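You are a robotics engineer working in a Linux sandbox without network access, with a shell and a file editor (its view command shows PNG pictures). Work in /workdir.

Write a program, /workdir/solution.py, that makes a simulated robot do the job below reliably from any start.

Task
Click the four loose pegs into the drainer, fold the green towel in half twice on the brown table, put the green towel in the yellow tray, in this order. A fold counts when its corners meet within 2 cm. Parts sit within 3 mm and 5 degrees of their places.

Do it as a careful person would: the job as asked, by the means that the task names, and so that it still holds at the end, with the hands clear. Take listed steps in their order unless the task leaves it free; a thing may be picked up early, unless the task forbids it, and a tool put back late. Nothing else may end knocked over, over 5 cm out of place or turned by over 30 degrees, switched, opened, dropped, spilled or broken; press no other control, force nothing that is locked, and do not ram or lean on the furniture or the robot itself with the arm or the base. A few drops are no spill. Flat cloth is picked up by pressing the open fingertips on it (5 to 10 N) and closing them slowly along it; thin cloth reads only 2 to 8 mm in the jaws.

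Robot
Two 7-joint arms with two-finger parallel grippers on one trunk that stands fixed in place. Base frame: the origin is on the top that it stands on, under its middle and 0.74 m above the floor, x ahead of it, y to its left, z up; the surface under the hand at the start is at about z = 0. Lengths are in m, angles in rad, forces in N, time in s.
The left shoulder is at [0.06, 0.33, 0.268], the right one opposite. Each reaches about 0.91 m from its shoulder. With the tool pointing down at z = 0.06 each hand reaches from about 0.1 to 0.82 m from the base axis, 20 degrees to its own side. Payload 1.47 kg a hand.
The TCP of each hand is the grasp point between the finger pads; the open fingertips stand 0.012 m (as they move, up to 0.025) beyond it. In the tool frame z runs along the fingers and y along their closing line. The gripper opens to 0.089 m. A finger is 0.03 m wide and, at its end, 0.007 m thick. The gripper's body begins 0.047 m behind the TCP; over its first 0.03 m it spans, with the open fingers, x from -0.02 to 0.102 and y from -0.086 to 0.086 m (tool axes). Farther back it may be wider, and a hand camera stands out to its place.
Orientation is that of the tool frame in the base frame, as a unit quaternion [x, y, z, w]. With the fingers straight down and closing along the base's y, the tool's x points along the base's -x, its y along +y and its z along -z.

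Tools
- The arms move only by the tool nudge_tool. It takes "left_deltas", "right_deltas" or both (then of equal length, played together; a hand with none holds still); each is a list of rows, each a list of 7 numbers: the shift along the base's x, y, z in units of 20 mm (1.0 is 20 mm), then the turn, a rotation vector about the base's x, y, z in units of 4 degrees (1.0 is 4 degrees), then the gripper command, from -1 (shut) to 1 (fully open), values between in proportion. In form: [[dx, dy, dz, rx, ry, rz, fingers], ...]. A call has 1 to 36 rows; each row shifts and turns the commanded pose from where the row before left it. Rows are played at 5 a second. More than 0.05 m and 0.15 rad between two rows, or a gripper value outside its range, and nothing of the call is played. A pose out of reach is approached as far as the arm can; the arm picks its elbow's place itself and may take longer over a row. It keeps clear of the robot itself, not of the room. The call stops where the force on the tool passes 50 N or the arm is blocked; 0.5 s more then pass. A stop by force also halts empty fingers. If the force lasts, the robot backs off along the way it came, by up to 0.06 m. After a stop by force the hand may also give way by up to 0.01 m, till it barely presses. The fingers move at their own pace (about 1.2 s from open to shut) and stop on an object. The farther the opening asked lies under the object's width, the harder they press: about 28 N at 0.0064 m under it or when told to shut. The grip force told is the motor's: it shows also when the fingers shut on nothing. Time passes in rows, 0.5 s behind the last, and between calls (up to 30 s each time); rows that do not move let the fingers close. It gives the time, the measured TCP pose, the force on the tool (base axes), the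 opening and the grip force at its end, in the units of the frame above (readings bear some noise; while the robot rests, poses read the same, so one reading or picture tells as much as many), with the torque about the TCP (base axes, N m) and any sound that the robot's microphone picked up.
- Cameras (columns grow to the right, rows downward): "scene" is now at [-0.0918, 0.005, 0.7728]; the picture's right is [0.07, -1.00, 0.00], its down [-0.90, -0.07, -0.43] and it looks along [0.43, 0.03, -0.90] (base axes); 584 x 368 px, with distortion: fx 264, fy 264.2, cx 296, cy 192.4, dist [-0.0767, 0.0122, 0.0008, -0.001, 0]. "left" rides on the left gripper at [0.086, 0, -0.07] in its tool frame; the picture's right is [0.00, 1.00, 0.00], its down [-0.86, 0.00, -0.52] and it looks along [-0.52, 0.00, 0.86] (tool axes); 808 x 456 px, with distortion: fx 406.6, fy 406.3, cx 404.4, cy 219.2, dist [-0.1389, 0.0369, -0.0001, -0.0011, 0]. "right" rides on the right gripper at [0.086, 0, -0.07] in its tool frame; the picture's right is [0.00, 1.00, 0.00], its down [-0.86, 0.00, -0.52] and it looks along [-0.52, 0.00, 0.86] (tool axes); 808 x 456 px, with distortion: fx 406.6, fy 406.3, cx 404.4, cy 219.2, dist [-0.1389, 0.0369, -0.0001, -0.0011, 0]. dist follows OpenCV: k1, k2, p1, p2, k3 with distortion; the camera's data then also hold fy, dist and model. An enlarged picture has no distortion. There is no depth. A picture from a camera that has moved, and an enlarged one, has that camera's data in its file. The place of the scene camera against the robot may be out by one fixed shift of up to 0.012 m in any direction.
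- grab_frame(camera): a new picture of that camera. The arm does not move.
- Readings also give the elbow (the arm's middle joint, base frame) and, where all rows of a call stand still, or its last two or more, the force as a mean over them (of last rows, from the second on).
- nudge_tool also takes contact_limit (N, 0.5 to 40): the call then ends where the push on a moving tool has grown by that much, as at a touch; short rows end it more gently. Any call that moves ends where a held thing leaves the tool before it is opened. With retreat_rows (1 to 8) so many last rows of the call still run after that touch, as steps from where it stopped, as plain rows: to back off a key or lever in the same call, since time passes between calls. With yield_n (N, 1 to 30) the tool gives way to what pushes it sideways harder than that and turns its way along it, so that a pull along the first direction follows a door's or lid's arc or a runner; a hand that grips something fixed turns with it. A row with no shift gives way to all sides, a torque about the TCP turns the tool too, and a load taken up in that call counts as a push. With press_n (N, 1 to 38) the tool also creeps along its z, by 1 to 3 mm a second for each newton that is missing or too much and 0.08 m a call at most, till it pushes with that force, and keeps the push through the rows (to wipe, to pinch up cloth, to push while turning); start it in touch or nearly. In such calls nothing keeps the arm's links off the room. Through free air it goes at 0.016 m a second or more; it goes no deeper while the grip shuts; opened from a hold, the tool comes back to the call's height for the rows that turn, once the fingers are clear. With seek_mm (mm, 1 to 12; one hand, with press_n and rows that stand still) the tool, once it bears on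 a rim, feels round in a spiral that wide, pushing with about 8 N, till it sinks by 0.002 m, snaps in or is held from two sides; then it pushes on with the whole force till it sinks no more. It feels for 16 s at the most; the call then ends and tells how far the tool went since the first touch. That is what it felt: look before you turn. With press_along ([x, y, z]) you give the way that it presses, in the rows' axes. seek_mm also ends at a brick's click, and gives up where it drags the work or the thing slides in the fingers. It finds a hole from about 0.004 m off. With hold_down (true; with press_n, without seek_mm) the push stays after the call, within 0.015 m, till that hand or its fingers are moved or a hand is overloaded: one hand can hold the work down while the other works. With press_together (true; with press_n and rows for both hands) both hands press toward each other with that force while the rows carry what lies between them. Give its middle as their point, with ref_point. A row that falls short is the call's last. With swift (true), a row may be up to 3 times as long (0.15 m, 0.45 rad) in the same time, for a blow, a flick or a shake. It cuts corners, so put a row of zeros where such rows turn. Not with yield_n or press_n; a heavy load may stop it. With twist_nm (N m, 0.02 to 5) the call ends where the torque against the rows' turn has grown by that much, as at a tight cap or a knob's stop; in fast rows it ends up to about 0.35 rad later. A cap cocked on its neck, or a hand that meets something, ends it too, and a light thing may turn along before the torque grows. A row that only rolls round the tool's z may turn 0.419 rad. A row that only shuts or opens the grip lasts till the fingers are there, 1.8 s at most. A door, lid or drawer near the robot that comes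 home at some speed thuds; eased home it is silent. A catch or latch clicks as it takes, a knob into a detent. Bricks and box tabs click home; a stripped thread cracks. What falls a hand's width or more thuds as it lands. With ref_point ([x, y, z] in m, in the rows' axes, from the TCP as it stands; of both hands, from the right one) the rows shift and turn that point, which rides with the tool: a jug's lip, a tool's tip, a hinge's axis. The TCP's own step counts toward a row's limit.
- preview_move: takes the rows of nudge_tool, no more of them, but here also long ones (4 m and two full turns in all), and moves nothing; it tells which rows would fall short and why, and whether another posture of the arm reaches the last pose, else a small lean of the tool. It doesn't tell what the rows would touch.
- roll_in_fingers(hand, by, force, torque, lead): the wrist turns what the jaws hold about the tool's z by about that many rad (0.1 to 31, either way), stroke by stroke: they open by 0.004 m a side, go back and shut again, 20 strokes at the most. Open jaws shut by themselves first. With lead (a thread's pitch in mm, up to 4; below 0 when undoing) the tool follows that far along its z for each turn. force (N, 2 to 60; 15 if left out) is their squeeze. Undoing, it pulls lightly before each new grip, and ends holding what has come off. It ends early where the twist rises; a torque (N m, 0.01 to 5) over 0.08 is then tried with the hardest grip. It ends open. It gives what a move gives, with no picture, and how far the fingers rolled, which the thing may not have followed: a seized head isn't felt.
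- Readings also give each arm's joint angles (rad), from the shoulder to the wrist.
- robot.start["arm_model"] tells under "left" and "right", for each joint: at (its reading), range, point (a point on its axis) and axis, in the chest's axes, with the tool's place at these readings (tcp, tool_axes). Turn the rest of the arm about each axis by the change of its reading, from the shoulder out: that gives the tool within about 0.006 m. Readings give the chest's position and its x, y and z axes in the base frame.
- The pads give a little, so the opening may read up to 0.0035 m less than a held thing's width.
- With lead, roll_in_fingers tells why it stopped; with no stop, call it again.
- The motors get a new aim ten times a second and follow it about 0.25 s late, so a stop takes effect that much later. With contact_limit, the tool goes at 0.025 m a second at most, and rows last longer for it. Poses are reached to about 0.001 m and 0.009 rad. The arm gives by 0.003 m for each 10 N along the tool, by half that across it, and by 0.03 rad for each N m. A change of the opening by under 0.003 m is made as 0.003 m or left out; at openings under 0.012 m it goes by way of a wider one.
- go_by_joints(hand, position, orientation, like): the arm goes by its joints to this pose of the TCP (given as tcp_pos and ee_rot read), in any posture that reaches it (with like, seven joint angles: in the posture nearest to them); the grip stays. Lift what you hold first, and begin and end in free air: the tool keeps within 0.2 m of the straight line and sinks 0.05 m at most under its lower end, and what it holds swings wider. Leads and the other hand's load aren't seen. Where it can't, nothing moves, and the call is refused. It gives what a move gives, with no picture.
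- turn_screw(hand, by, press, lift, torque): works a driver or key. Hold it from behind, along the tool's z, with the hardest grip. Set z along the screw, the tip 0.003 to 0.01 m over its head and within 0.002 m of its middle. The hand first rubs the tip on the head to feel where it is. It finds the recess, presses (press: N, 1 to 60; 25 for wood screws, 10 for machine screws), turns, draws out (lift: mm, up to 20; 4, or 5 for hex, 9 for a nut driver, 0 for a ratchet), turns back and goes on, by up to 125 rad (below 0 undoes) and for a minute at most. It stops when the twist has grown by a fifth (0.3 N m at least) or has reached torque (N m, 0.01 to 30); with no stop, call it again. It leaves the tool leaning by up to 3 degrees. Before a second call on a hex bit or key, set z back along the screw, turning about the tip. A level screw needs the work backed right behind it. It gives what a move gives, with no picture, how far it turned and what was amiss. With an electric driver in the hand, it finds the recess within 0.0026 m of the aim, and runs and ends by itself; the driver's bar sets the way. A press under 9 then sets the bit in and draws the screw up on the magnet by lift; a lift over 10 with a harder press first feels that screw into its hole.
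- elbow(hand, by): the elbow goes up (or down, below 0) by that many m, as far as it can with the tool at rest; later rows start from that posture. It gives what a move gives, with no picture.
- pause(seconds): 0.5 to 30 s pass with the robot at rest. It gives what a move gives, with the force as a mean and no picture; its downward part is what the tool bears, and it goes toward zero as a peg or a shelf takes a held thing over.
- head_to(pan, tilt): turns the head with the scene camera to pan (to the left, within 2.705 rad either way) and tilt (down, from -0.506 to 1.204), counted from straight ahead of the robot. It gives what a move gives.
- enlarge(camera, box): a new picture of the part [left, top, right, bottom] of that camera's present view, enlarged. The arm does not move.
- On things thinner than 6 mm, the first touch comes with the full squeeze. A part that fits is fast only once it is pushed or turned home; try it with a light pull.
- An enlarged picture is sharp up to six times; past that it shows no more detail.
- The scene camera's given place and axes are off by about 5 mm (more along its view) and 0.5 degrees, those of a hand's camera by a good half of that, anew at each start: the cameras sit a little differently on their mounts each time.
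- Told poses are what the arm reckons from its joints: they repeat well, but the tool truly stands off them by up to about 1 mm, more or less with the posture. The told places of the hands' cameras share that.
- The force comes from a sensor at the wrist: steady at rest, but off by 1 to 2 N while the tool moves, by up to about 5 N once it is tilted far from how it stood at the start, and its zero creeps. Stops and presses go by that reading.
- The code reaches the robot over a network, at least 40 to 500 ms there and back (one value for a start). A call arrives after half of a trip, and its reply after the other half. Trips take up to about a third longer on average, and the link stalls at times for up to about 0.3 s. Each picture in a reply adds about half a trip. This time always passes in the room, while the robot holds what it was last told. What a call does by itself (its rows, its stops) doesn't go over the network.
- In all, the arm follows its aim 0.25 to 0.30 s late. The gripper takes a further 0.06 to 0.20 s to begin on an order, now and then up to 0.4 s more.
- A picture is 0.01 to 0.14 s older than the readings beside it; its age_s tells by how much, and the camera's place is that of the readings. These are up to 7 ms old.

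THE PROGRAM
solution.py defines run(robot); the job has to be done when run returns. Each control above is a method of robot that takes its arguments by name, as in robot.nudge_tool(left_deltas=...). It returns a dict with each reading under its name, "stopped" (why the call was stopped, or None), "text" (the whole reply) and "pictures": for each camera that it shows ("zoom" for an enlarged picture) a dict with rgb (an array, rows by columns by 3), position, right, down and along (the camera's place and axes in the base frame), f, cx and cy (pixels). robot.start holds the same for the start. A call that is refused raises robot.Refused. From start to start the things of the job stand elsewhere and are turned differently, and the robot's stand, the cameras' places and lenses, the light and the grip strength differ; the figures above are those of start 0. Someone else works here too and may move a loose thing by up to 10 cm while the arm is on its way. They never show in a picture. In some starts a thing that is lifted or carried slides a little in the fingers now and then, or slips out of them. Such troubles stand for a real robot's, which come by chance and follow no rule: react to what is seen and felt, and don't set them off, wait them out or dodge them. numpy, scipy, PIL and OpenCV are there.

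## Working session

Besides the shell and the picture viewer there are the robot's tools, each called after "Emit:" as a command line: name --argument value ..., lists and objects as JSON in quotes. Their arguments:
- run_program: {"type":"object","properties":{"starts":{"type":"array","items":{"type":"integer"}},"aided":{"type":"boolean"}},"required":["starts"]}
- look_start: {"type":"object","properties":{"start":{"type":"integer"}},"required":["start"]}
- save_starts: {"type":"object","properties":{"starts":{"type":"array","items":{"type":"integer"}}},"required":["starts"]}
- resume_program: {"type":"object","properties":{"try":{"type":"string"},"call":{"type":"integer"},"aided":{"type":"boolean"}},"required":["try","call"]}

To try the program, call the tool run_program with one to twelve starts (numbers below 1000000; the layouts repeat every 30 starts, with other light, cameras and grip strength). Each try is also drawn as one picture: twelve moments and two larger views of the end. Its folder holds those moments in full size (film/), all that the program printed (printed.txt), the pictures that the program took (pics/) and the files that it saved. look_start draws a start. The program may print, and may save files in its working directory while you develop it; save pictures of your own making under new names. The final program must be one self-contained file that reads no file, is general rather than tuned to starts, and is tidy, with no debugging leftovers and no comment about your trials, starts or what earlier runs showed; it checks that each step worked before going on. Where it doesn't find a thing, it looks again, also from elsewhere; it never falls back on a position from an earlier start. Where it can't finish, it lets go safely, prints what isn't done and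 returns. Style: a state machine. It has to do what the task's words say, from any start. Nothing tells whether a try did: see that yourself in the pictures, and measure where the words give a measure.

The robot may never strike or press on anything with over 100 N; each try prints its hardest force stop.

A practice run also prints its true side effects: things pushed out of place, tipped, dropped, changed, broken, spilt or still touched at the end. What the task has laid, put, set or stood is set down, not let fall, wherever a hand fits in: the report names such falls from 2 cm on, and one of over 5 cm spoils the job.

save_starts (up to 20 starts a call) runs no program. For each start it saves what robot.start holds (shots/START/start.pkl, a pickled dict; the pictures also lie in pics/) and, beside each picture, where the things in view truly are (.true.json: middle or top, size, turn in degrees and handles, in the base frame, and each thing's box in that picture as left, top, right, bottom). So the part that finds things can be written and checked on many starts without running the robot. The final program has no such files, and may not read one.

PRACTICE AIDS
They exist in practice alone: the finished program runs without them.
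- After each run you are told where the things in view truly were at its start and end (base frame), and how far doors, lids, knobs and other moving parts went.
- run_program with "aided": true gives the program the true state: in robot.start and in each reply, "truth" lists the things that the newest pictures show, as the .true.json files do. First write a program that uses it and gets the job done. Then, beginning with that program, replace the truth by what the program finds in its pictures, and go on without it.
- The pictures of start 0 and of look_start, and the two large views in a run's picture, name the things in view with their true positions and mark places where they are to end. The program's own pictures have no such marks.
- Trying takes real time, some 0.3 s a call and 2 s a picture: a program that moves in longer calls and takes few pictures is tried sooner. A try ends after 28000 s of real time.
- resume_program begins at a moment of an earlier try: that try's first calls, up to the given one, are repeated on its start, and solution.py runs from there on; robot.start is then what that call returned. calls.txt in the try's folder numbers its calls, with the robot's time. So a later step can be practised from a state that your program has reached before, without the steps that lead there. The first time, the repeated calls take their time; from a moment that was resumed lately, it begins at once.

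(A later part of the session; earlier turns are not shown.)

```bash
cd /workdir && cat src/20_motion.py src/55_pegs.py src/00_head.py
```

```text
# ---------------------------------------------------------------- moving the arms
class Pose(namedtuple("Pose", "p az lean", defaults=(np.zeros(2),))):
    """The TCP's place; az: where the hand's camera side points; lean: where to and how far the fingers slant."""

    def rotation(self):
        return slant(self.lean) * Rotation.from_euler("yz", [np.pi, self.az - np.pi])


def slant(lean):
    return Rotation.from_rotvec(at(-across(lean), 0.0))


def radial(hand, point):
    """Direction from the arm's base to a point."""
    return heading(np.asarray(point)[:2] - BASE[hand])


def arm_shape(hand, place, lean):
    """With the elbow up and the tool leaning outward: the wrist's distance from the shoulder, the upper arm's slant."""
    out = distance(place[:2], BASE[hand]) - WRIST_BACK * np.sin(lean) - WRIST_ASIDE * np.cos(lean)
    up = place[2] - SHOULDER_Z + WRIST_BACK * np.cos(lean) - WRIST_ASIDE * np.sin(lean)
    wrist = np.hypot(out, up)
    return wrist, np.arctan2(out, up) - angle_between(UPPER_ARM, wrist, FOREARM)


def angle_between(a, b, opposite):
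    """The angle between two sides of a triangle."""
    return np.arccos(np.clip((a ** 2 + b ** 2 - opposite ** 2) / (2 * a * b), -1, 1))


def lean_needed(hand, place):
    """The least outward lean (inward below zero) that keeps the wrist well within reach and the elbow off walls."""
    leans = np.radians(sorted(range(-44, 61, 2), key=abs))
    wrist, upper_arm = arm_shape(hand, place, leans)
    allowed = ELBOW_ASIDE / max(-SIDE[hand] * np.sin(radial(hand, place)), ELBOW_ASIDE / ELBOW_BACK)
    too_far_back = np.maximum(-UPPER_ARM * np.sin(upper_arm) - allowed, 0)
    return leans[np.argmin(np.abs(wrist - np.clip(wrist, *WRIST_RANGE)) + too_far_back)]


def easy(hand, place, az=None):
    """A pose at that place, as upright as the arm's reach allows; unless told, the camera points outward."""
    place, outward = np.asarray(place, float), radial(hand, place)
    return Pose(place, outward if az is None else az, lean_needed(hand, place) * direction(outward))


def raised(hand, pose, z):
    """The pose at another height, leaning as much more as the arm needs there."""
    return Pose(at(pose.p, z), pose.az, pose.lean + easy(hand, at(pose.p, z)).lean)


def unwound(hand, pose):
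    """The same pose, its azimuth counted so that the last joint never has to pass its stop."""
    outward = radial(hand, pose.p)
    return pose._replace(az=outward + wrap(pose.az - outward))


def blend(a, b, share):
    return Pose(*(x + (y - x) * share for x, y in zip(a, b)))


def swing(hand, start, end, count=None):
    """Poses that lead from start to end round the arm's own base instead of across it."""
    first, turn = radial(hand, start.p), wrap(radial(hand, end.p) - radial(hand, start.p))
    count = count or int(abs(turn) / 0.45) + 1
    end, poses = unwound(hand, end), []
    for share in np.arange(1, count + 1) / count:
        reach = np.interp(share, (0, 1), [distance(pose.p[:2], BASE[hand]) for pose in (start, end)])
        pose = blend(start, end, share)
        poses.append(pose._replace(p=at(BASE[hand] + reach * direction(first + share * turn), pose.p[2])))
    return poses


class Arms:
    """The robot's controls, with the newest readings kept."""

    def __init__(self, robot):
        self.robot = robot
        self.reading = robot.start
        self.heard = ""
        self.mount = {hand: np.zeros(6) for hand in HANDS}
        self.asked = {hand: 0.0 if self.squeeze(hand) > 3 else self.opening(hand) for hand in HANDS}

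    def call(self, control, **arguments):
        try:
            reply = getattr(self.robot, control)(**arguments)
        except self.robot.Refused as refusal:
            raise Setback(f"{control} was refused: {refusal}") from None
        if "left_tcp_pos" in reply:
            self.reading = reply
        self.heard += str(reply.get("heard", ""))
        return reply

    # readings
    def place(self, hand):
        return np.array(self.reading[hand + "_tcp_pos"], float)

    def rotation(self, hand):
        return Rotation.from_quat(self.reading[hand + "_ee_rot"])

    def force(self, hand):
        return np.array(self.reading[hand + "_ft_force"], float)

    def opening(self, hand):
        return float(self.reading[hand + "_gripper_width"])

    def squeeze(self, hand):
        return float(self.reading[hand + "_grasp_force"])

    def pose(self, hand):
        place, fingers = self.place(hand), self.rotation(hand).apply(UP)
        lean = unit(fingers[:2]) * np.arctan2(np.hypot(*fingers[:2]), -fingers[2])
        az = heading((slant(lean).inv() * self.rotation(hand)).apply((1.0, 0.0, 0.0)))
        wound = radial(hand, place) + SIDE[hand] * self.reading[hand + "_joint angles"][6]
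        return Pose(place, wound + wrap(az - wound), lean)

    # pictures
    def picture(self, camera):
        return self.call("grab_frame", camera=camera)["pictures"][camera]

    def look(self, camera):
        picture = self.picture(camera)
        return hand_view(picture, self.place(camera), self.mount[camera]) if camera in HANDS else View(picture)

    def enlarge(self, camera, view, points, margin):
        """An enlarged picture of the part of the present view that holds the points."""
        pixels = view.project(points)
        low = np.clip(pixels.min(0) - margin, 0, view.size - 24)
        high = np.clip(pixels.max(0) + margin, low + 20, view.size - 1)
        reply = self.call("enlarge", camera=camera, box=[int(v) for v in (*low, *high)])
        return View(reply["pictures"]["zoom"], view.shift, view.turn)

    # moves
    def _rows(self, ways, step):
        """Rows that take each hand through its poses, all hands in step."""
        tracks = {hand: [self.pose(hand)] for hand in ways}
        for stage in zip(*ways.values()):
            legs = {hand: (tracks[hand][-1], unwound(hand, pose)) for hand, pose in zip(ways, stage)}
            length = max(max(distance(a.p, b.p) / step, np.hypot(b.az - a.az, distance(a.lean, b.lean)) / (3.2 * step))
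                         for a, b in legs.values())
            count = max(1, int(np.ceil(length - 0.02)))
            for hand, (a, b) in legs.items():
                tracks[hand] += [blend(a, b, k / count) for k in range(1, count + 1)]
        rows = {}
        for hand, track in tracks.items():
            turns = [self.rotation(hand)] + [pose.rotation() for pose in track[1:]]
            fingers = self.fingers(self.asked[hand])
            rows[hand] = [[*((b.p - a.p) / ROW_SHIFT), *((s * r.inv()).as_rotvec() / ROW_TURN), fingers]
                          for a, b, r, s in zip(track, track[1:], turns, turns[1:])]
        return rows

    @staticmethod
    def fingers(opening):
        return float(np.clip(2 * opening / MAX_OPENING - 1, -1, 1))

    def play(self, rows, **options):
        """Plays rows; tells whether they ended at a touch that was asked for."""
        for first in range(0, len(next(iter(rows.values()))), MAX_ROWS):
            part = {hand + "_deltas": np.array(part[first:first + MAX_ROWS], float).tolist()
                    for hand, part in rows.items()}
            reply = self.call("nudge_tool", **part, **options)
            if reply["stopped"]:
                if "as much as was asked" in reply["stopped"]:
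                    return True
                raise (Slipped if "left the tool" in reply["stopped"] else Setback)(reply["stopped"])
        return False

    def travel(self, ways, step=0.045, openings=None, slack=0.004, **options):
        """Moves one or both hands through lists of poses; tells whether a touch ended the move."""
        self.asked.update(openings or {})
        for _ in range(2):
            if self.play(self._rows(ways, step), **options):
                return True
            ways = {hand: way[-1:] for hand, way in ways.items() if distance(self.place(hand), way[-1].p) > slack}
            if not ways:
                return False
        raise Setback(f"the {' and '.join(ways)} hand fell short of its aim")

    def go(self, hand, *poses, opening=None, **options):
        return self.travel({hand: poses}, openings=None if opening is None else {hand: opening}, **options)

    def swing_to(self, hand, pose, *then, **options):
        return self.go(hand, *swing(hand, self.pose(hand), pose), *then, **options)

    def press(self, hand, force, rows, shift=(0.0, 0.0)):
        """Pushes straight down with that force, meanwhile shifting sideways."""
        row = [*(np.asarray(shift) / rows / ROW_SHIFT), 0, 0, 0, 0, self.fingers(self.asked[hand])]
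        self.play({hand: [row] * rows}, press_n=force, press_along=[0, 0, -1])

    def shifted(self, hand, shift):
        pose = self.pose(hand)
        return pose._replace(p=pose.p + np.asarray(shift, float))

    def grip(self, openings):
        self.asked.update(openings)
        for _ in range(2):
            with contextlib.suppress(Slipped):
                return self.play({hand: [[0] * 6 + [self.fingers(opening)]] for hand, opening in openings.items()})

    def ease_fingers(self, towards, widths, **options):
        """Takes the fingers slowly through these openings; the finger on the side toward stays where it is."""
        self.asked.update({hand: widths[-1] for hand in towards})
        with contextlib.suppress(Slipped):
            self.play({hand: [[*(toward * (before - width) / 2 / ROW_SHIFT), 0, 0, 0, 0, self.fingers(width)]
                              for before, width in zip([widths[0], *widths], widths)]
                       for hand, toward in towards.items()}, **options)

    def steer(self, hand, steps, **options):
        """Plays one row for each pair of a pose and an opening."""
        poses = [self.pose(hand)] + [unwound(hand, pose) for pose, _ in steps]
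        turns = [self.rotation(hand)] + [pose.rotation() for pose in poses[1:]]
        self.asked[hand] = steps[-1][1]
        with contextlib.suppress(Slipped):
            self.play({hand: [[*((b.p - a.p) / ROW_SHIFT), *((s * r.inv()).as_rotvec() / ROW_TURN), self.fingers(opening)]
                              for a, b, r, s, (_, opening) in zip(poses, poses[1:], turns, turns[1:], steps)]},
                      **options)

    def raise_elbows(self):
        """Brings an elbow that has drifted to the side, where there may be a wall, back over its arm."""
        for hand in HANDS:
            aside = across(direction(radial(hand, self.place(hand)))) @ (self.reading[hand + "_elbow"][:2] - BASE[hand])
            if abs(aside) > 0.08:
                was, tcp = np.array(self.reading[hand + "_elbow"]), self.place(hand)
                self.call("elbow", hand=hand, by=0.25)
                note("elbow", hand, aside, was, np.array(self.reading[hand + "_elbow"]), self.place(hand) - tcp)

    def reachable(self, ways):
        """Asks the robot whether the hands can go through these poses from where they are."""
        rows = self._rows(ways, 0.3)
        try:
            reply = self.call("preview_move", **{hand + "_deltas": np.array(part).tolist() for hand, part in rows.items()})
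        except Setback:
            return False
        return "fall short" not in reply["text"]

    def take_posture(self, hand, pose):
        """Goes to a pose by the joints, into the posture with the elbow straight up."""
        outward = radial(hand, pose.p)
        lean = pose.lean @ direction(outward)
        wrist, upper_arm = arm_shape(hand, pose.p, lean)
        shoulder, elbow = upper_arm - SHOULDER_ZERO, ELBOW_ZERO - angle_between(UPPER_ARM, FOREARM, wrist)
        like = [-SIDE[hand] * outward, shoulder, 0.0, elbow, 0.0, np.pi - shoulder - elbow - lean,
                SIDE[hand] * wrap(pose.az - outward)]
        reply = self.call("go_by_joints", hand=hand, position=pose.p.tolist(),
                          orientation=pose.rotation().as_quat().tolist(), like=like)
        if reply["stopped"]:
            raise Setback(reply["stopped"])
# ---------------------------------------------------------------- the job: the pegs
PEG_COUNT = 4
PEG_GRIP = 0.092            # TCP above the collar's underside: the top is held, the hand clears other pegs
CARRY_Z, PEG_OPENING = 0.26, 0.03
PEG_ENTERED = 0.010         # a peg that stands less than this above its seat is in the socket, not on its rim
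PEG_TAPS = 0.003 * np.array([(0, 0), (1, 0), (-1, 0), (0, 1), (0, -1), (2, 0), (-2, 0), (1, 1), (1, -1), (-1, 1), (-1, -1)])
PEG_LEANS, PEG_TURNS = np.radians([-15, -7, 0]), np.radians([0, 25, -25, 50, -50, 75, -75, 100, -100])


class PegWorker(Worker):
    """The states that take the pegs from the block and click them into the drainer."""

    def __init__(self, robot):
        super().__init__(robot)
        self.free_sockets = None
        self.hand, self.lean, self.turn = "left", PEG_LEANS[0], 0.0
        self.peg_from = None        # where the held peg stood
        self.socket = None          # where it is to go
        self.seated = 0.0           # the TCP's height when it is home
        self.standing = False       # whether it has been let go in its socket, but isn't known to be fast

    def over(self, xy, z, outward=0.0):
        """The peg hand above a place; with no turn its camera is on the far side from the arm's base."""
        az = radial(self.hand, xy) + self.turn
        return Pose(at(xy + outward * direction(az), z), az, self.lean * direction(az))

    def choose_attitude(self, way, leans=None, turns=PEG_TURNS):
        """Sets the first lean and turn with which the hand can go the way."""
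        for self.turn, self.lean in itertools.product(turns, [self.lean] if leans is None else leans):
            poses = way()
            if self.arms.reachable({self.hand: swing(self.hand, self.arms.pose(self.hand), poses[0]) + poses[1:]}):
                return poses
        raise Setback("the hand cannot get there")

    def view_from_above(self, xy, z, outward, leans=None, **options):
        self.arms.swing_to(self.hand, *self.choose_attitude(lambda: [self.over(xy, z, outward)], leans), **options)

    def survey(self):
        views = self.survey_things()
        block, pegs, quality = max((find_block(view, self.table, self.drainer, self.block) for view in views),
                                   key=lambda found: found[2])
        if quality < 0.25 or not pegs:
            raise Setback("no peg was found")
        self.block = block
        self.hand = min(HANDS, key=lambda hand: max(distance(BASE[hand], box.centre) for box in (block, self.drainer)))
        return self.fetch_peg if self.free_sockets is not None else self.count_sockets

    def count_sockets(self):
        views = []
        for outward in (0.10, 0.05):
            self.view_from_above(self.drainer.centre, CARRY_Z, outward, PEG_LEANS, opening=MAX_OPENING)
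            views.append(self.calibrated_look(self.hand))
        self.follow_drainer(views)
        freeness = [socket_freeness(views, middle) for middle in self.drainer.place(SOCKETS)]
        note("freeness", np.round(freeness, 2))
        free = sorted(np.argsort(freeness)[-PEG_COUNT:])
        if min(freeness[k] for k in free) < 0.4:
            raise Setback("the drainer's free sockets were not all seen")
        self.free_sockets = free
        return self.fetch_peg

    def follow_drainer(self, views):
        """Finds the drainer afresh in close pictures; it may have been moved."""
        drainer, score = fit_drainer(views, self.drainer)
        note("drainer", score, drainer.centre - self.drainer.centre)
        if score < 0.2:
            drainer = find_drainer(views, self.table) or find_drainer([self.arms.look("scene")], self.table)
        if drainer is None:
            raise Setback("the drainer was not found")
        self.note_drainer(drainer)

    def fetch_peg(self):
        arms, hand = self.arms, self.hand
        self.view_from_above(self.block.centre, 0.21, 0.04, PEG_LEANS, opening=MAX_OPENING)
        block, pegs, quality = find_block(arms.look(hand), self.table, self.drainer, self.block)
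        note("block", quality, len(pegs))
        if quality < 0.25 or not pegs:
            raise Setback("the block is no longer where it was")
        self.block, peg = block, pegs[0]
        nearest = min(distance(socket, BASE[hand]) for socket in self.drainer.place(SOCKETS[self.free_sockets]))
        arms.asked[hand] = PEG_OPENING
        self.choose_attitude(lambda: [self.over(peg, z) for z in (0.165, BLOCK_TOP + PEG_GRIP - 0.012, CARRY_Z)],
                             PEG_LEANS[:1] if nearest < 0.19 else PEG_LEANS)
        arms.go(hand, self.over(peg, 0.165), step=0.02)
        peg, score = fit_peg([arms.look(hand)], peg, BLOCK_TOP)
        note("peg", peg, score, np.degrees(self.lean))
        if score < 0.25:
            raise Setback("the peg is no longer where it was")
        if arms.go(hand, self.over(peg, 0.15), self.over(peg, BLOCK_TOP + PEG_GRIP), contact_limit=6):
            raise Setback("the fingers met something above the peg")
        arms.grip({hand: 0.0})
        self.peg_from = peg
        if not self.holds_peg():
            raise Setback("the fingers missed the peg")
        arms.go(hand, self.over(peg, 0.14), step=0.012)
        arms.go(hand, self.over(peg, CARRY_Z), step=0.03)
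        return self.aim_peg

    def holds_peg(self):
        return self.arms.asked[self.hand] == 0 and 0.008 < self.arms.opening(self.hand) < 0.016

    def aim_peg(self):
        """Takes the peg over the next free socket, and sees where that is and how far the peg hangs down."""
        arms, hand = self.arms, self.hand
        self.view_from_above(self.drainer.centre, CARRY_Z, 0.07, step=0.035)
        self.follow_drainer([arms.look(hand)])
        socket = self.drainer.place(SOCKETS[self.free_sockets[0]])
        others = np.delete(self.drainer.place(SOCKETS), self.free_sockets, 0) - socket
        sights = direction(radial(hand, socket) + PEG_TURNS)
        hidden = np.any((sights @ others.T > 0) & (sights @ others.T < 0.085) & (np.abs(across(sights) @ others.T) < 0.02), 1)
        way = self.choose_attitude(lambda: [self.over(socket, z) for z in (CARRY_Z, 0.165, 0.112)],
                                   turns=PEG_TURNS[~hidden])
        arms.go(hand, *way[:2], step=0.03)
        if not self.holds_peg():
            raise Setback("the peg slipped out")
        view = arms.look(hand)
        self.socket, score = fit_socket(view, socket)
        tcp = arms.place(hand)
        (hang,), _ = climb(lambda hangs: peg_match(view, tcp - hangs * UP), (PEG_GRIP + 0.01,), (0.001,), 3, 15)
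        self.seated = SOCKET_RIM + max(hang, PEG_GRIP)
        note("socket", self.socket, score, "held", hang, np.degrees(self.turn))
        if score < 0.25:
            raise Setback("the socket is no longer where it was")
        arms.heard = ""
        return self.enter_socket

    def enter_socket(self):
        """Taps the peg's tip down where the socket was seen, and round there, until it sinks in."""
        arms, hand = self.arms, self.hand
        for xy in Box(self.socket, radial(hand, self.socket) + self.turn, None).place(PEG_TAPS):
            arms.go(hand, self.over(xy, self.seated + 0.028), self.over(xy, self.seated), contact_limit=4)
            arms.press(hand, 8, 5)
            note("tap", arms.place(hand) - at(self.socket, self.seated), arms.heard)
            if arms.place(hand)[2] < self.seated + PEG_ENTERED:
                self.socket = xy
                return self.seat_peg
            arms.go(hand, arms.shifted(hand, 0.018 * UP), step=0.01, slack=0.02)
            if not self.holds_peg():
                break
        raise Setback("the peg did not enter its socket")

    def seat_peg(self):
        """Pushes the peg until it clicks."""
        arms, hand = self.arms, self.hand
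        shifted = np.zeros(2)
        for force in (17, 23):
            if "snap" not in arms.heard:
                drift = self.socket - arms.place(hand)[:2]
                arms.press(hand, force, 7, drift)
                shifted += drift
                note("press", force, arms.place(hand) - at(self.socket, self.seated), arms.heard)
        arms.press(hand, 1.5, 5, -shifted)
        self.standing = True
        arms.grip({hand: PEG_OPENING})
        arms.go(hand, arms.shifted(hand, 0.09 * UP), step=0.03)
        return self.next_peg if "snap" in arms.heard and not P.get('deaf') else self.press_peg

    def press_peg(self):
        """No click was heard: pushes on the peg's top with shut fingers, and feels whether it is down."""
        arms, hand, top = self.arms, self.hand, SOCKET_RIM + PEG_LENGTH + TIPS
        arms.go(hand, *self.choose_attitude(lambda: [self.over(self.socket, 0.21)]), step=0.03, opening=PEG_OPENING)
        place, score = fit_peg([arms.look(hand)], self.socket, SOCKET_RIM)
        note("standing", place, score)
        if score < 0.2:
            self.standing = False
            raise Setback("the peg does not stand in its socket")
        arms.grip({hand: 0.0})
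        way = self.choose_attitude(lambda: [self.over(place, top + TIPS * (np.cos(self.lean) - 1) + rise, -TIPS * self.lean)
                                            for rise in (0.03, 0.012, -0.004)])
        arms.go(hand, *way[:2], step=0.02)
        arms.go(hand, way[2], contact_limit=4)
        arms.press(hand, 26, 8)
        arms.press(hand, 3, 5)
        proud = arms.place(hand)[2] - top
        note("proud", proud, arms.heard)
        arms.go(hand, arms.shifted(hand, 0.06 * UP), step=0.03)
        if abs(proud) > 0.003 and "snap" not in arms.heard:
            raise Setback("the peg did not click")
        return self.next_peg

    def next_peg(self):
        self.standing = False
        self.free_sockets.pop(0)
        return self.fetch_peg if self.free_sockets else self.pegs_done

    def clear_peg_hand(self):
        """After a setback: lifts the hand clear, with its peg unless that already stands in a socket."""
        arms, hand = self.arms, self.hand
        place = arms.place(hand)
        self.standing |= bool(self.holds_peg() and self.drainer.outside(place) < 0 and place[2] < self.seated + PEG_ENTERED)
        if self.standing or not self.holds_peg():
            arms.grip({hand: PEG_OPENING})
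        if place[2] < CARRY_Z - 0.02:
            arms.go(hand, arms.shifted(hand, (CARRY_Z - 0.02 - place[2]) * UP), step=0.02, slack=0.03)
        return self.press_peg if self.standing else self.aim_peg if self.holds_peg() else self.survey

    def put_peg_back(self):
        arms, hand = self.arms, self.hand
        way = self.choose_attitude(lambda: [self.over(self.peg_from, z) for z in (CARRY_Z, 0.15, BLOCK_TOP + PEG_GRIP)])
        arms.swing_to(hand, *way[:2], step=0.03)
        arms.go(hand, way[2], contact_limit=4)
        arms.grip({hand: PEG_OPENING})
        arms.go(hand, way[0], step=0.03)
"""Click four pegs into the drainer, spread and fold the towel twice, and lay it in the tray."""
import contextlib
import itertools
from collections import namedtuple
from functools import cached_property

import cv2
import numpy as np
from scipy import ndimage, optimize
from scipy.spatial.transform import Rotation

# ---------------------------------------------------------------- the robot (m, rad)
HANDS = ("left", "right")
SIDE = {"left": 1.0, "right": -1.0}
OTHER = {"left": "right", "right": "left"}
BASE = {hand: np.array([0.06, 0.33 * SIDE[hand]]) for hand in HANDS}
SHOULDER_Z = 0.268
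WRIST_BACK, WRIST_ASIDE = 0.247, 0.076      # the wrist's middle, from the TCP
WRIST_RANGE = (0.21, 0.615)                 # its comfortable distances from the shoulder
UPPER_ARM, FOREARM = 0.298, 0.351
SHOULDER_ZERO, ELBOW_ZERO = 0.177, 3.541    # the upper arm's slant and the elbow's angle when their joints read zero
ELBOW_BACK, ELBOW_ASIDE = 0.14, 0.06        # how far the elbow may go behind the shoulder, and outside it
MAX_OPENING = 0.089
TIPS = 0.025                                # the shut fingertips stand this far beyond the TCP
ROW_SHIFT, ROW_TURN, MAX_ROWS = 0.02, np.radians(4.0), 36
UP = np.array([0.0, 0.0, 1.0])


class Setback(Exception):
    """A step did not work; the state machine looks again and decides how to go on."""


class Slipped(Setback):
    """What was held has left the fingers."""


def wrap(angle):
    return (angle + np.pi) % (2 * np.pi) - np.pi


def unit(vector):
    return np.asarray(vector, float) / np.maximum(np.linalg.norm(vector, axis=-1, keepdims=True), 1e-9)


def heading(vector):
    return np.arctan2(vector[1], vector[0])


def direction(angle):
    return np.stack([np.cos(angle), np.sin(angle)], -1)


def across(vector):
    return np.asarray(vector)[..., 1::-1] * (-1.0, 1.0)


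def at(xy, z):
    xy = np.asarray(xy, float)[..., :2]
    return np.concatenate([xy, np.broadcast_to(z, xy.shape[:-1])[..., None]], -1)


def distance(a, b):
    return float(np.linalg.norm(np.asarray(a, float) - np.asarray(b, float)))
```

```bash
cd /workdir && cut -c1-220 runs/069_start367/log.txt | head -70; echo; grep -n "packet" runs/069_start*/log.txt | cut -c1-250
```

```text
c0 t0 v0 state begin 0
c3 t8 v0 state survey 5
c10 t11 v5 state count_sockets 16
c16 t18 v7 drainer 0.4242 [-0.0004,0.0022]
c16 t18 v7 freeness [0.,0.,1.,1.,0.92,1.]
c16 t18 v7 state fetch_peg 24
c19 t21 v8 block 0.5447 4
c22 t22 v9 peg [0.4521,-0.3481] 0.52 -15
c26 t30 v9 state aim_peg 38
c29 t33 v10 drainer 0.3996 [0.,0.]
c32 t35 v11 socket [0.2253,-0.4834] 0.4784 held 0.0915 0
c32 t35 v11 state enter_socket 44
c34 t38 v11 tap [0.0015,-0.0016,0.0145] 
c37 t43 v11 tap [0.0039,-0.0037,0.0141] 
c40 t47 v11 tap [-0.001,0.0013,0.0008] 
c40 t47 v11 state seat_peg 58
c41 t49 v11 press 17 [0.0025,-0.0031,0.0008] 
c42 t51 v11 press 23 [0.0001,-0.0004,-0.0035] 
c45 t55 v11 state press_peg 67
c48 t56 v12 standing [0.2273,-0.4833] 0.08956
c48 t56 v12 SETBACK the peg does not stand in its socket
c48 t56 v12 state clear_peg_hand 69
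c49 t56 v13   TRUTH [[0.352,-0.132,0.001],[0.265,-0.118,0.001],[0.126,-0.191,0.001],[0.234,-0.13,0.033]] open 0.18 top 0.063 tcp ([0.4202,0.28,0.38] [0.2227,-0.4818,0.2106])
c51 t58 v13 state survey 71
c60 t66 v18 state fetch_peg 86
c63 t71 v19 block 0.583 3
c66 t73 v20 peg [0.4084,-0.3222] 0.4406 -15
c70 t80 v20 state aim_peg 98
c73 t82 v21 drainer 0.3967 [-0.0004,0.0026]
c76 t84 v22 socket [0.2256,-0.4837] 0.4839 held 0.09225 0
c76 t84 v22 state enter_socket 108
c78 t88 v22 tap [0.0003,-0.0003,0.006] 
c78 t88 v22 state seat_peg 114
c79 t90 v22 heard snap
c79 t90 v22 press 17 [0.0021,-0.0014,0.] snap
c82 t94 v22 state next_peg 123
c82 t94 v22 state fetch_peg 123
c85 t97 v23 block 0.6299 2
c88 t100 v24 peg [0.4252,-0.3906] 0.5049 -15
c92 t106 v24 state aim_peg 141
c95 t108 v25 drainer 0.3534 [-0.0004,-0.0004]
c98 t111 v26 socket [0.2255,-0.4254] 0.4237 held 0.092 0
c98 t111 v26 state enter_socket 148
c100 t115 v26 tap [0.0014,-0.0012,0.0054] 
c100 t115 v26 state seat_peg 155
c101 t117 v26 heard snap
c101 t117 v26 press 17 [0.0014,-0.0014,0.] snap
c104 t121 v26 state next_peg 164
c104 t121 v26 state fetch_peg 164
c107 t123 v27 block 0.6893 1
c110 t126 v28 peg [0.3825,-0.3647] 0.4897 -15
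c114 t133 v28 state aim_peg 178
c117 t135 v29 drainer 0.3131 [0.,0.]
c120 t137 v30 socket [0.2813,-0.4832] 0.4547 held 0.092 0
c120 t137 v30 state enter_socket 185
c122 t141 v30 tap [0.001,-0.0006,0.0058] 
c122 t141 v30 state seat_peg 190
c123 t143 v30 heard snap
c123 t143 v30 press 17 [0.0023,-0.0008,0.0001] snap
c126 t147 v30 state next_peg 199
c126 t147 v30 state fetch_peg 199
c129 t150 v31 block 0.1307 1
c129 t150 v31 SETBACK the block is no longer where it was
c129 t150 v31 state clear_peg_hand 202
c130 t150 v32   TRUTH [[0.352,-0.132,0.001],[0.265,-0.118,0.001],[0.126,-0.191,0.001],[0.234,-0.13,0.033]] open 0.18 top 0.063 tcp ([0.4203,0.2799,0.3798] [0.4567,-0.3604,0.2101])
c132 t154 v32 state survey 206
c141 t159 v37 SETBACK no peg was found
c141 t159 v37 state clear_peg_hand 218
c142 t159 v38   TRUTH [[0.352,-0.132,0.001],[0.265,-0.118,0.001],[0.126,-0.191,0.001],[0.234,-0.13,0.033]] open 0.18 top 0.063 tcp ([0.4203,0.2799,0.3797] [0.4197,-0.2804,0.38])
c143 t164 v38 state survey 223

runs/069_start360/log.txt:146:c303 t476 v63 packet ([0.3686,0.4258] 1.6 [0.2053,0.1526]) 0.02883 -0.02069
runs/069_start361/log.txt:169:c344 t524 v70 packet ([0.369,0.4865] 1.571 [0.191,0.145]) 0.02663 -0.02584
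runs/069_start362/log.txt:187:c381 t727 v78 packet ([0.3668,0.3862] 1.545 [0.2043,0.1613]) 0.02999 -0.01314
runs/069_start365/log.txt:179:c368 t652 v73 packet ([0.3612,-0.3532] 1.571 [0.204,0.163]) 0.02962 -0.0111
runs/069_start369/log.txt:196:c410 t636 v83 packet ([0.3659,0.4787] 1.537 [0.1961,0.149]) 0.0275 -0.02323
runs/069_start371/log.txt:229:c449 t892 v89 packet ([0.3696,0.3371] 1.627 [0.1969,0.1468]) 0.02699 -0.01717
runs/069_start380/log.txt:124:c267 t528 v57 packet ([0.3739,-0.4553] 1.564 [0.2205,0.1601]) 0.02949 -0.01224
```

```bash
cd /workdir && for s in 368 376; do grep -n -B14 -A14 "SETBACK" runs/069_start$s/log.txt | cut -c1-200 | head -60; echo ======; done; cat dev/rec.py | head -80
```

```text
162-c375 t757 v71 far corner right [0.4689,-0.2672] (0 true#2 2mm z0.006)
163-c375 t757 v71 end right [0.4689,-0.2672] stripe 0.1325 depth 0.258 inside -0.002578
164-c382 t774 v71 nipped (left right) (0.0259 0.0258 0.007 0.0066 0.0066 0.0062) w (0.0023 0.0023) ([0.297,0.0651,0.0264] [0.332,-0.2678,0.0272])
165-c382 t774 v71 state fold_once 1570
166-c386 t787 v72 state draw_back 1615
167-c393 t798 v73 end left [0.3427,0.1405]
168-c393 t798 v73 overhang 0.019
169-c393 t798 v73   TRUTH [[0.289,0.139,0.022],[0.294,0.144,0.012],[0.286,-0.218,0.005],[0.297,-0.218,0.02]] open 0.48 top 0.029 tcp ([0.3055,0.1158,0.1756] [0.4021,-0.2078,0.036])
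170-c395 t803 v73 state fold_twice 1662
171-c400 t810 v74   TRUTH [[0.289,0.139,0.022],[0.294,0.144,0.012],[0.286,-0.218,0.004],[0.298,-0.218,0.02]] open 0.49 top 0.029 tcp ([0.4508,0.0596,0.3996] [0.36,-0.4901,0.2602])
172-c400 t810 v74 box ([0.3546,-0.079] 1.571 [0.3,0.144]) width 0.1427
173-c403 t814 v75 end left [0.3426,0.1405]
174-c403 t814 v75 overhang 0.019
175-c404 t818 v75 stopped stopped in row 9 (left hand): the arm was blocked (forearm on something outside); the commanded pose is now the measured one
176:c404 t818 v75 SETBACK stopped in row 9 (left hand): the arm was blocked (forearm on something outside); the commanded pose is now the measured one
177-c404 t818 v75 state put_down 1680
178-c405 t818 v76   TRUTH [[0.289,0.139,0.022],[0.294,0.144,0.012],[0.286,-0.218,0.004],[0.298,-0.218,0.02]] open 0.49 top 0.029 tcp ([0.3314,0.155,0.128] [0.36,-0.49,0.2602])
179-c413 t830 v76 state make_room 1696
180-c413 t830 v76 plan 0.4406 -0.11 tray ([0.348,0.2515] 1.581 [0.26,0.2]) -> [0.3486,0.25]
181-c416 t833 v77 tray now [-0.0014,-0.0003] 0.009907
182-c426 t846 v78 tray now [0.0936,0.1995] -1.51
183-c430 t855 v78 rim [0.446,0.25,0.036] 4.722 0.0027 [-0.5,0.1,-0.1]
184-c438 t876 v79 tray now [0.0001,0.0002] 0.00625
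======
151-c331 t576 v63 end right [0.3626,-0.0293]
152-c331 t576 v63 excess -0.0003942
153-c331 t576 v63   TRUTH [[0.33,0.313,0.105],[0.334,0.312,0.104],[0.315,-0.031,0.001],[0.313,-0.027,0.002]] open 0.46 top 0.121 tcp ([0.3777,0.3059,0.1281] [0.3419,-0.0099,0.1747])
154-c337 t591 v65   TRUTH [[0.309,-0.019,0.025],[0.315,-0.023,0.029],[0.315,-0.031,0.001],[0.313,-0.028,0.002]] open 0.25 top 0.037 tcp ([0.3619,-0.0367,0.0379] [0.36,-0.4902,0.2598])
155-c340 t595 v66   TRUTH [[0.31,-0.037,0.007],[0.313,-0.031,0.007],[0.315,-0.031,0.001],[0.313,-0.028,0.002]] open 0.26 top 0.037 tcp ([0.3599,-0.0763,0.0677] [0.36,-0.4902,0.2598])
156-c340 t595 v66 state carry 1298
157-c343 t599 v67   TRUTH [[0.31,-0.037,0.007],[0.313,-0.031,0.007],[0.315,-0.031,0.001],[0.313,-0.028,0.002]] open 0.26 top 0.037 tcp ([0.4698,0.0599,0.3994] [0.3602,-0.4899,0.2598])
158-c343 t599 v67 box ([0.3785,0.0117] 1.571 [0.1155,0.147]) width 0.1453
159-c346 t604 v68 end left [0.3825,0.1387]
160-c346 t604 v68 overhang 0.0185
161-c351 t620 v69 end held 0.0045
162-c352 t620 v70   TRUTH [[0.31,-0.037,0.007],[0.313,-0.031,0.007],[0.315,-0.031,0.001],[0.313,-0.027,0.002]] open 0.25 top 0.049 tcp ([0.3827,0.1384,0.0461] [0.36,-0.4902,0.2598])
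163-c355 t626 v71   TRUTH [[0.298,0.159,0.013],[0.301,0.165,0.013],[0.301,0.161,0.005],[0.3,0.162,0.007]] open 0.24 top 0.037 tcp ([0.3664,0.33,0.0365] [0.36,-0.4903,0.2598])
164-c357 t630 v71 stopped stopped in row 10 (left hand): the arm was blocked (forearm on something outside); the commanded pose is now the measured one
165:c357 t630 v71 SETBACK stopped in row 10 (left hand): the arm was blocked (forearm on something outside); the commanded pose is now the measured one
166-c357 t630 v71 state put_down 1368
167-c358 t630 v72   TRUTH [[0.298,0.159,0.013],[0.301,0.164,0.013],[0.301,0.161,0.005],[0.3,0.161,0.007]] open 0.26 top 0.021 tcp ([0.3638,0.347,0.0891] [0.3601,-0.49,0.2597])
168-c360 t633 v72 stopped stopped in row 1 (left hand): the arm was blocked (forearm on something outside); the commanded pose is now the measured one
169:c360 t633 v72 SETBACK stopped in row 1 (left hand): the arm was blocked (forearm on something outside); the commanded pose is now the measured one
170-c360 t633 v72 state put_down 1370
171-c361 t633 v73   TRUTH [[0.298,0.159,0.013],[0.301,0.164,0.013],[0.301,0.161,0.005],[0.3,0.161,0.007]] open 0.26 top 0.021 tcp ([0.3623,0.343,0.0932] [0.36,-0.4902,0.2597])
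172-c363 t636 v73 stopped stopped in row 1 (left hand): the arm was blocked (forearm on something outside); the commanded pose is now the measured one
173:c363 t636 v73 SETBACK stopped in row 1 (left hand): the arm was blocked (forearm on something outside); the commanded pose is now the measured one
174-c363 t636 v73 state put_down 1373
175-c364 t636 v74   TRUTH [[0.298,0.159,0.013],[0.301,0.164,0.013],[0.301,0.161,0.005],[0.3,0.161,0.007]] open 0.26 top 0.021 tcp ([0.3599,0.3392,0.0977] [0.36,-0.4902,0.2598])
176-c372 t645 v74 state make_room 1380
177-c372 t645 v74 plan 0.46 -0.11 tray ([0.3665,0.25] 1.568 [0.26,0.2]) -> [0.368,0.25]
178-c375 t649 v75 tray now [-0.002,-0.] 0.003657
179-c375 t649 v75 state size_up 1383
180-c377 t652 v76   TRUTH [[0.298,0.159,0.013],[0.301,0.164,0.013],[0.301,0.161,0.005],[0.3,0.161,0.007]] open 0.26 top 0.021 tcp ([0.3605,0.27,0.2604] [0.3599,-0.4902,0.2605])
181-c379 t655 v77   TRUTH [[0.298,0.159,0.013],[0.301,0.164,0.013],[0.301,0.161,0.005],[0.3,0.161,0.007]] open 0.26 top 0.021 tcp ([0.4803,0.3195,0.4004] [0.36,-0.4902,0.2605])
182-c380 t657 v77 edge ([0.4335,0.2479] 1.563 [0.1946,0.1905]) 0.02781 {left:inf right:inf}
183-c383 t662 v78 corner left ([0.441,0.3458] -2.468 1.775) ([0.3835,0.3344] -1.608) 0.0006761 true#1 229mm z0.013
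184-c390 t673 v78 nipped (left) (0.0344 0.0092 0.0092 0.0067) w (0.002) ([0.3833,0.3345,0.0629])
185-c390 t673 v78 state take_tail 1429
186-c395 t690 v79   TRUTH [[0.374,0.095,0.001],[0.379,0.078,0.035],[0.296,0.045,0.001],[0.304,0.059,0.013]] open 0.13 top 0.179 tcp ([0.31,0.1343,0.1902] [0.4705,-0.1814,0.3994])
187-c396 t693 v79 no tail
======
# development recorder: note() log + every view pickled
import pickle as _pk, os as _os
_log=open('log.txt','w'); _n=[0,0.0,0]; _el=open('elbows.txt','w')
def _fmt(x):
    if isinstance(x,(float,np.floating)): return f'{x:.4g}'
    if isinstance(x,np.ndarray): return np.array2string(x,precision=4,suppress_small=True,separator=',',max_line_width=999).replace(' ','').replace('\n','')
    if isinstance(x,(tuple,list)): return '('+' '.join(_fmt(y) for y in x)+')'
    if isinstance(x,dict): return '{'+' '.join(f'{k}:{_fmt(y)}' for k,y in x.items())+'}'
    return str(x)
def note(*a): print(f'c{_n[2]} t{_n[1]:.0f} v{_n[0]}',*map(_fmt,a),file=_log,flush=True)
_call=Arms.call
def _rec_call(self,control,**kw):
    _n[2]+=1
    r=_call(self,control,**kw); _n[1]=r.get('t',_n[1])
    if 'left_elbow' in r: print(_n[2],control,*(_fmt(np.round(np.array(r[h+k]),2)) for h in HANDS for k in('_tcp_pos','_elbow','_joint angles')),file=_el,flush=True)
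    if r.get('heard') and control!='x': note('heard',r['heard'])
    if r.get('stopped') and 'as much as' not in r['stopped']: note('stopped',r['stopped'])
    if control in('grab_frame','enlarge'):
        _n[0]+=1; cam=kw['camera']; pic=dict(list(r['pictures'].values())[0]); pic['rgb']=cv2.imencode('.jpg',np.ascontiguousarray(pic['rgb']),[cv2.IMWRITE_JPEG_QUALITY,97,cv2.IMWRITE_JPEG_SAMPLING_FACTOR,cv2.IMWRITE_JPEG_SAMPLING_FACTOR_444])[1]
        with open('views.pkl','ab') as f: _pk.dump(dict(n=_n[0],call=_n[2],cam=cam,zoom=control=='enlarge',pic=pic,mount=self.mount.get(cam),tcp={h:self.place(h) for h in HANDS},pose={h:tuple(self.pose(h)) for h in HANDS},w={h:self.opening(h) for h in HANDS},truth=r.get('truth')),f)
    return r
Arms.call=_rec_call
def own_corners(arms):
    return _last.get('own')
_last={}
_call2=Arms.call
def _truth_call(self,control,**kw):
    r=_call2(self,control,**kw)
    for t in r.get('truth') or []:
        if 'own_corners' in t and control in('grab_frame','enlarge'): _last['own']=np.array(t['own_corners']); _last['t']=t
    return r
Arms.call=_truth_call
def note_truth(arms):
    if 'own' in _last: note('  TRUTH',_last['own'],'open',_last['t'].get('lies_open'),'top',_last['t'].get('top_z'),'tcp',[arms.place(h) for h in HANDS])
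def true_near(corner):
    if corner is None or 'own' not in _last: return ''
    d=np.linalg.norm(_last['own'][:,:2]-corner.tip,axis=1); return f'true#{d.argmin()} {d.min()*1000:.0f}mm z{_last["own"][d.argmin(),2]:.3f}'
import time as _tm; _t0=_tm.time()
```

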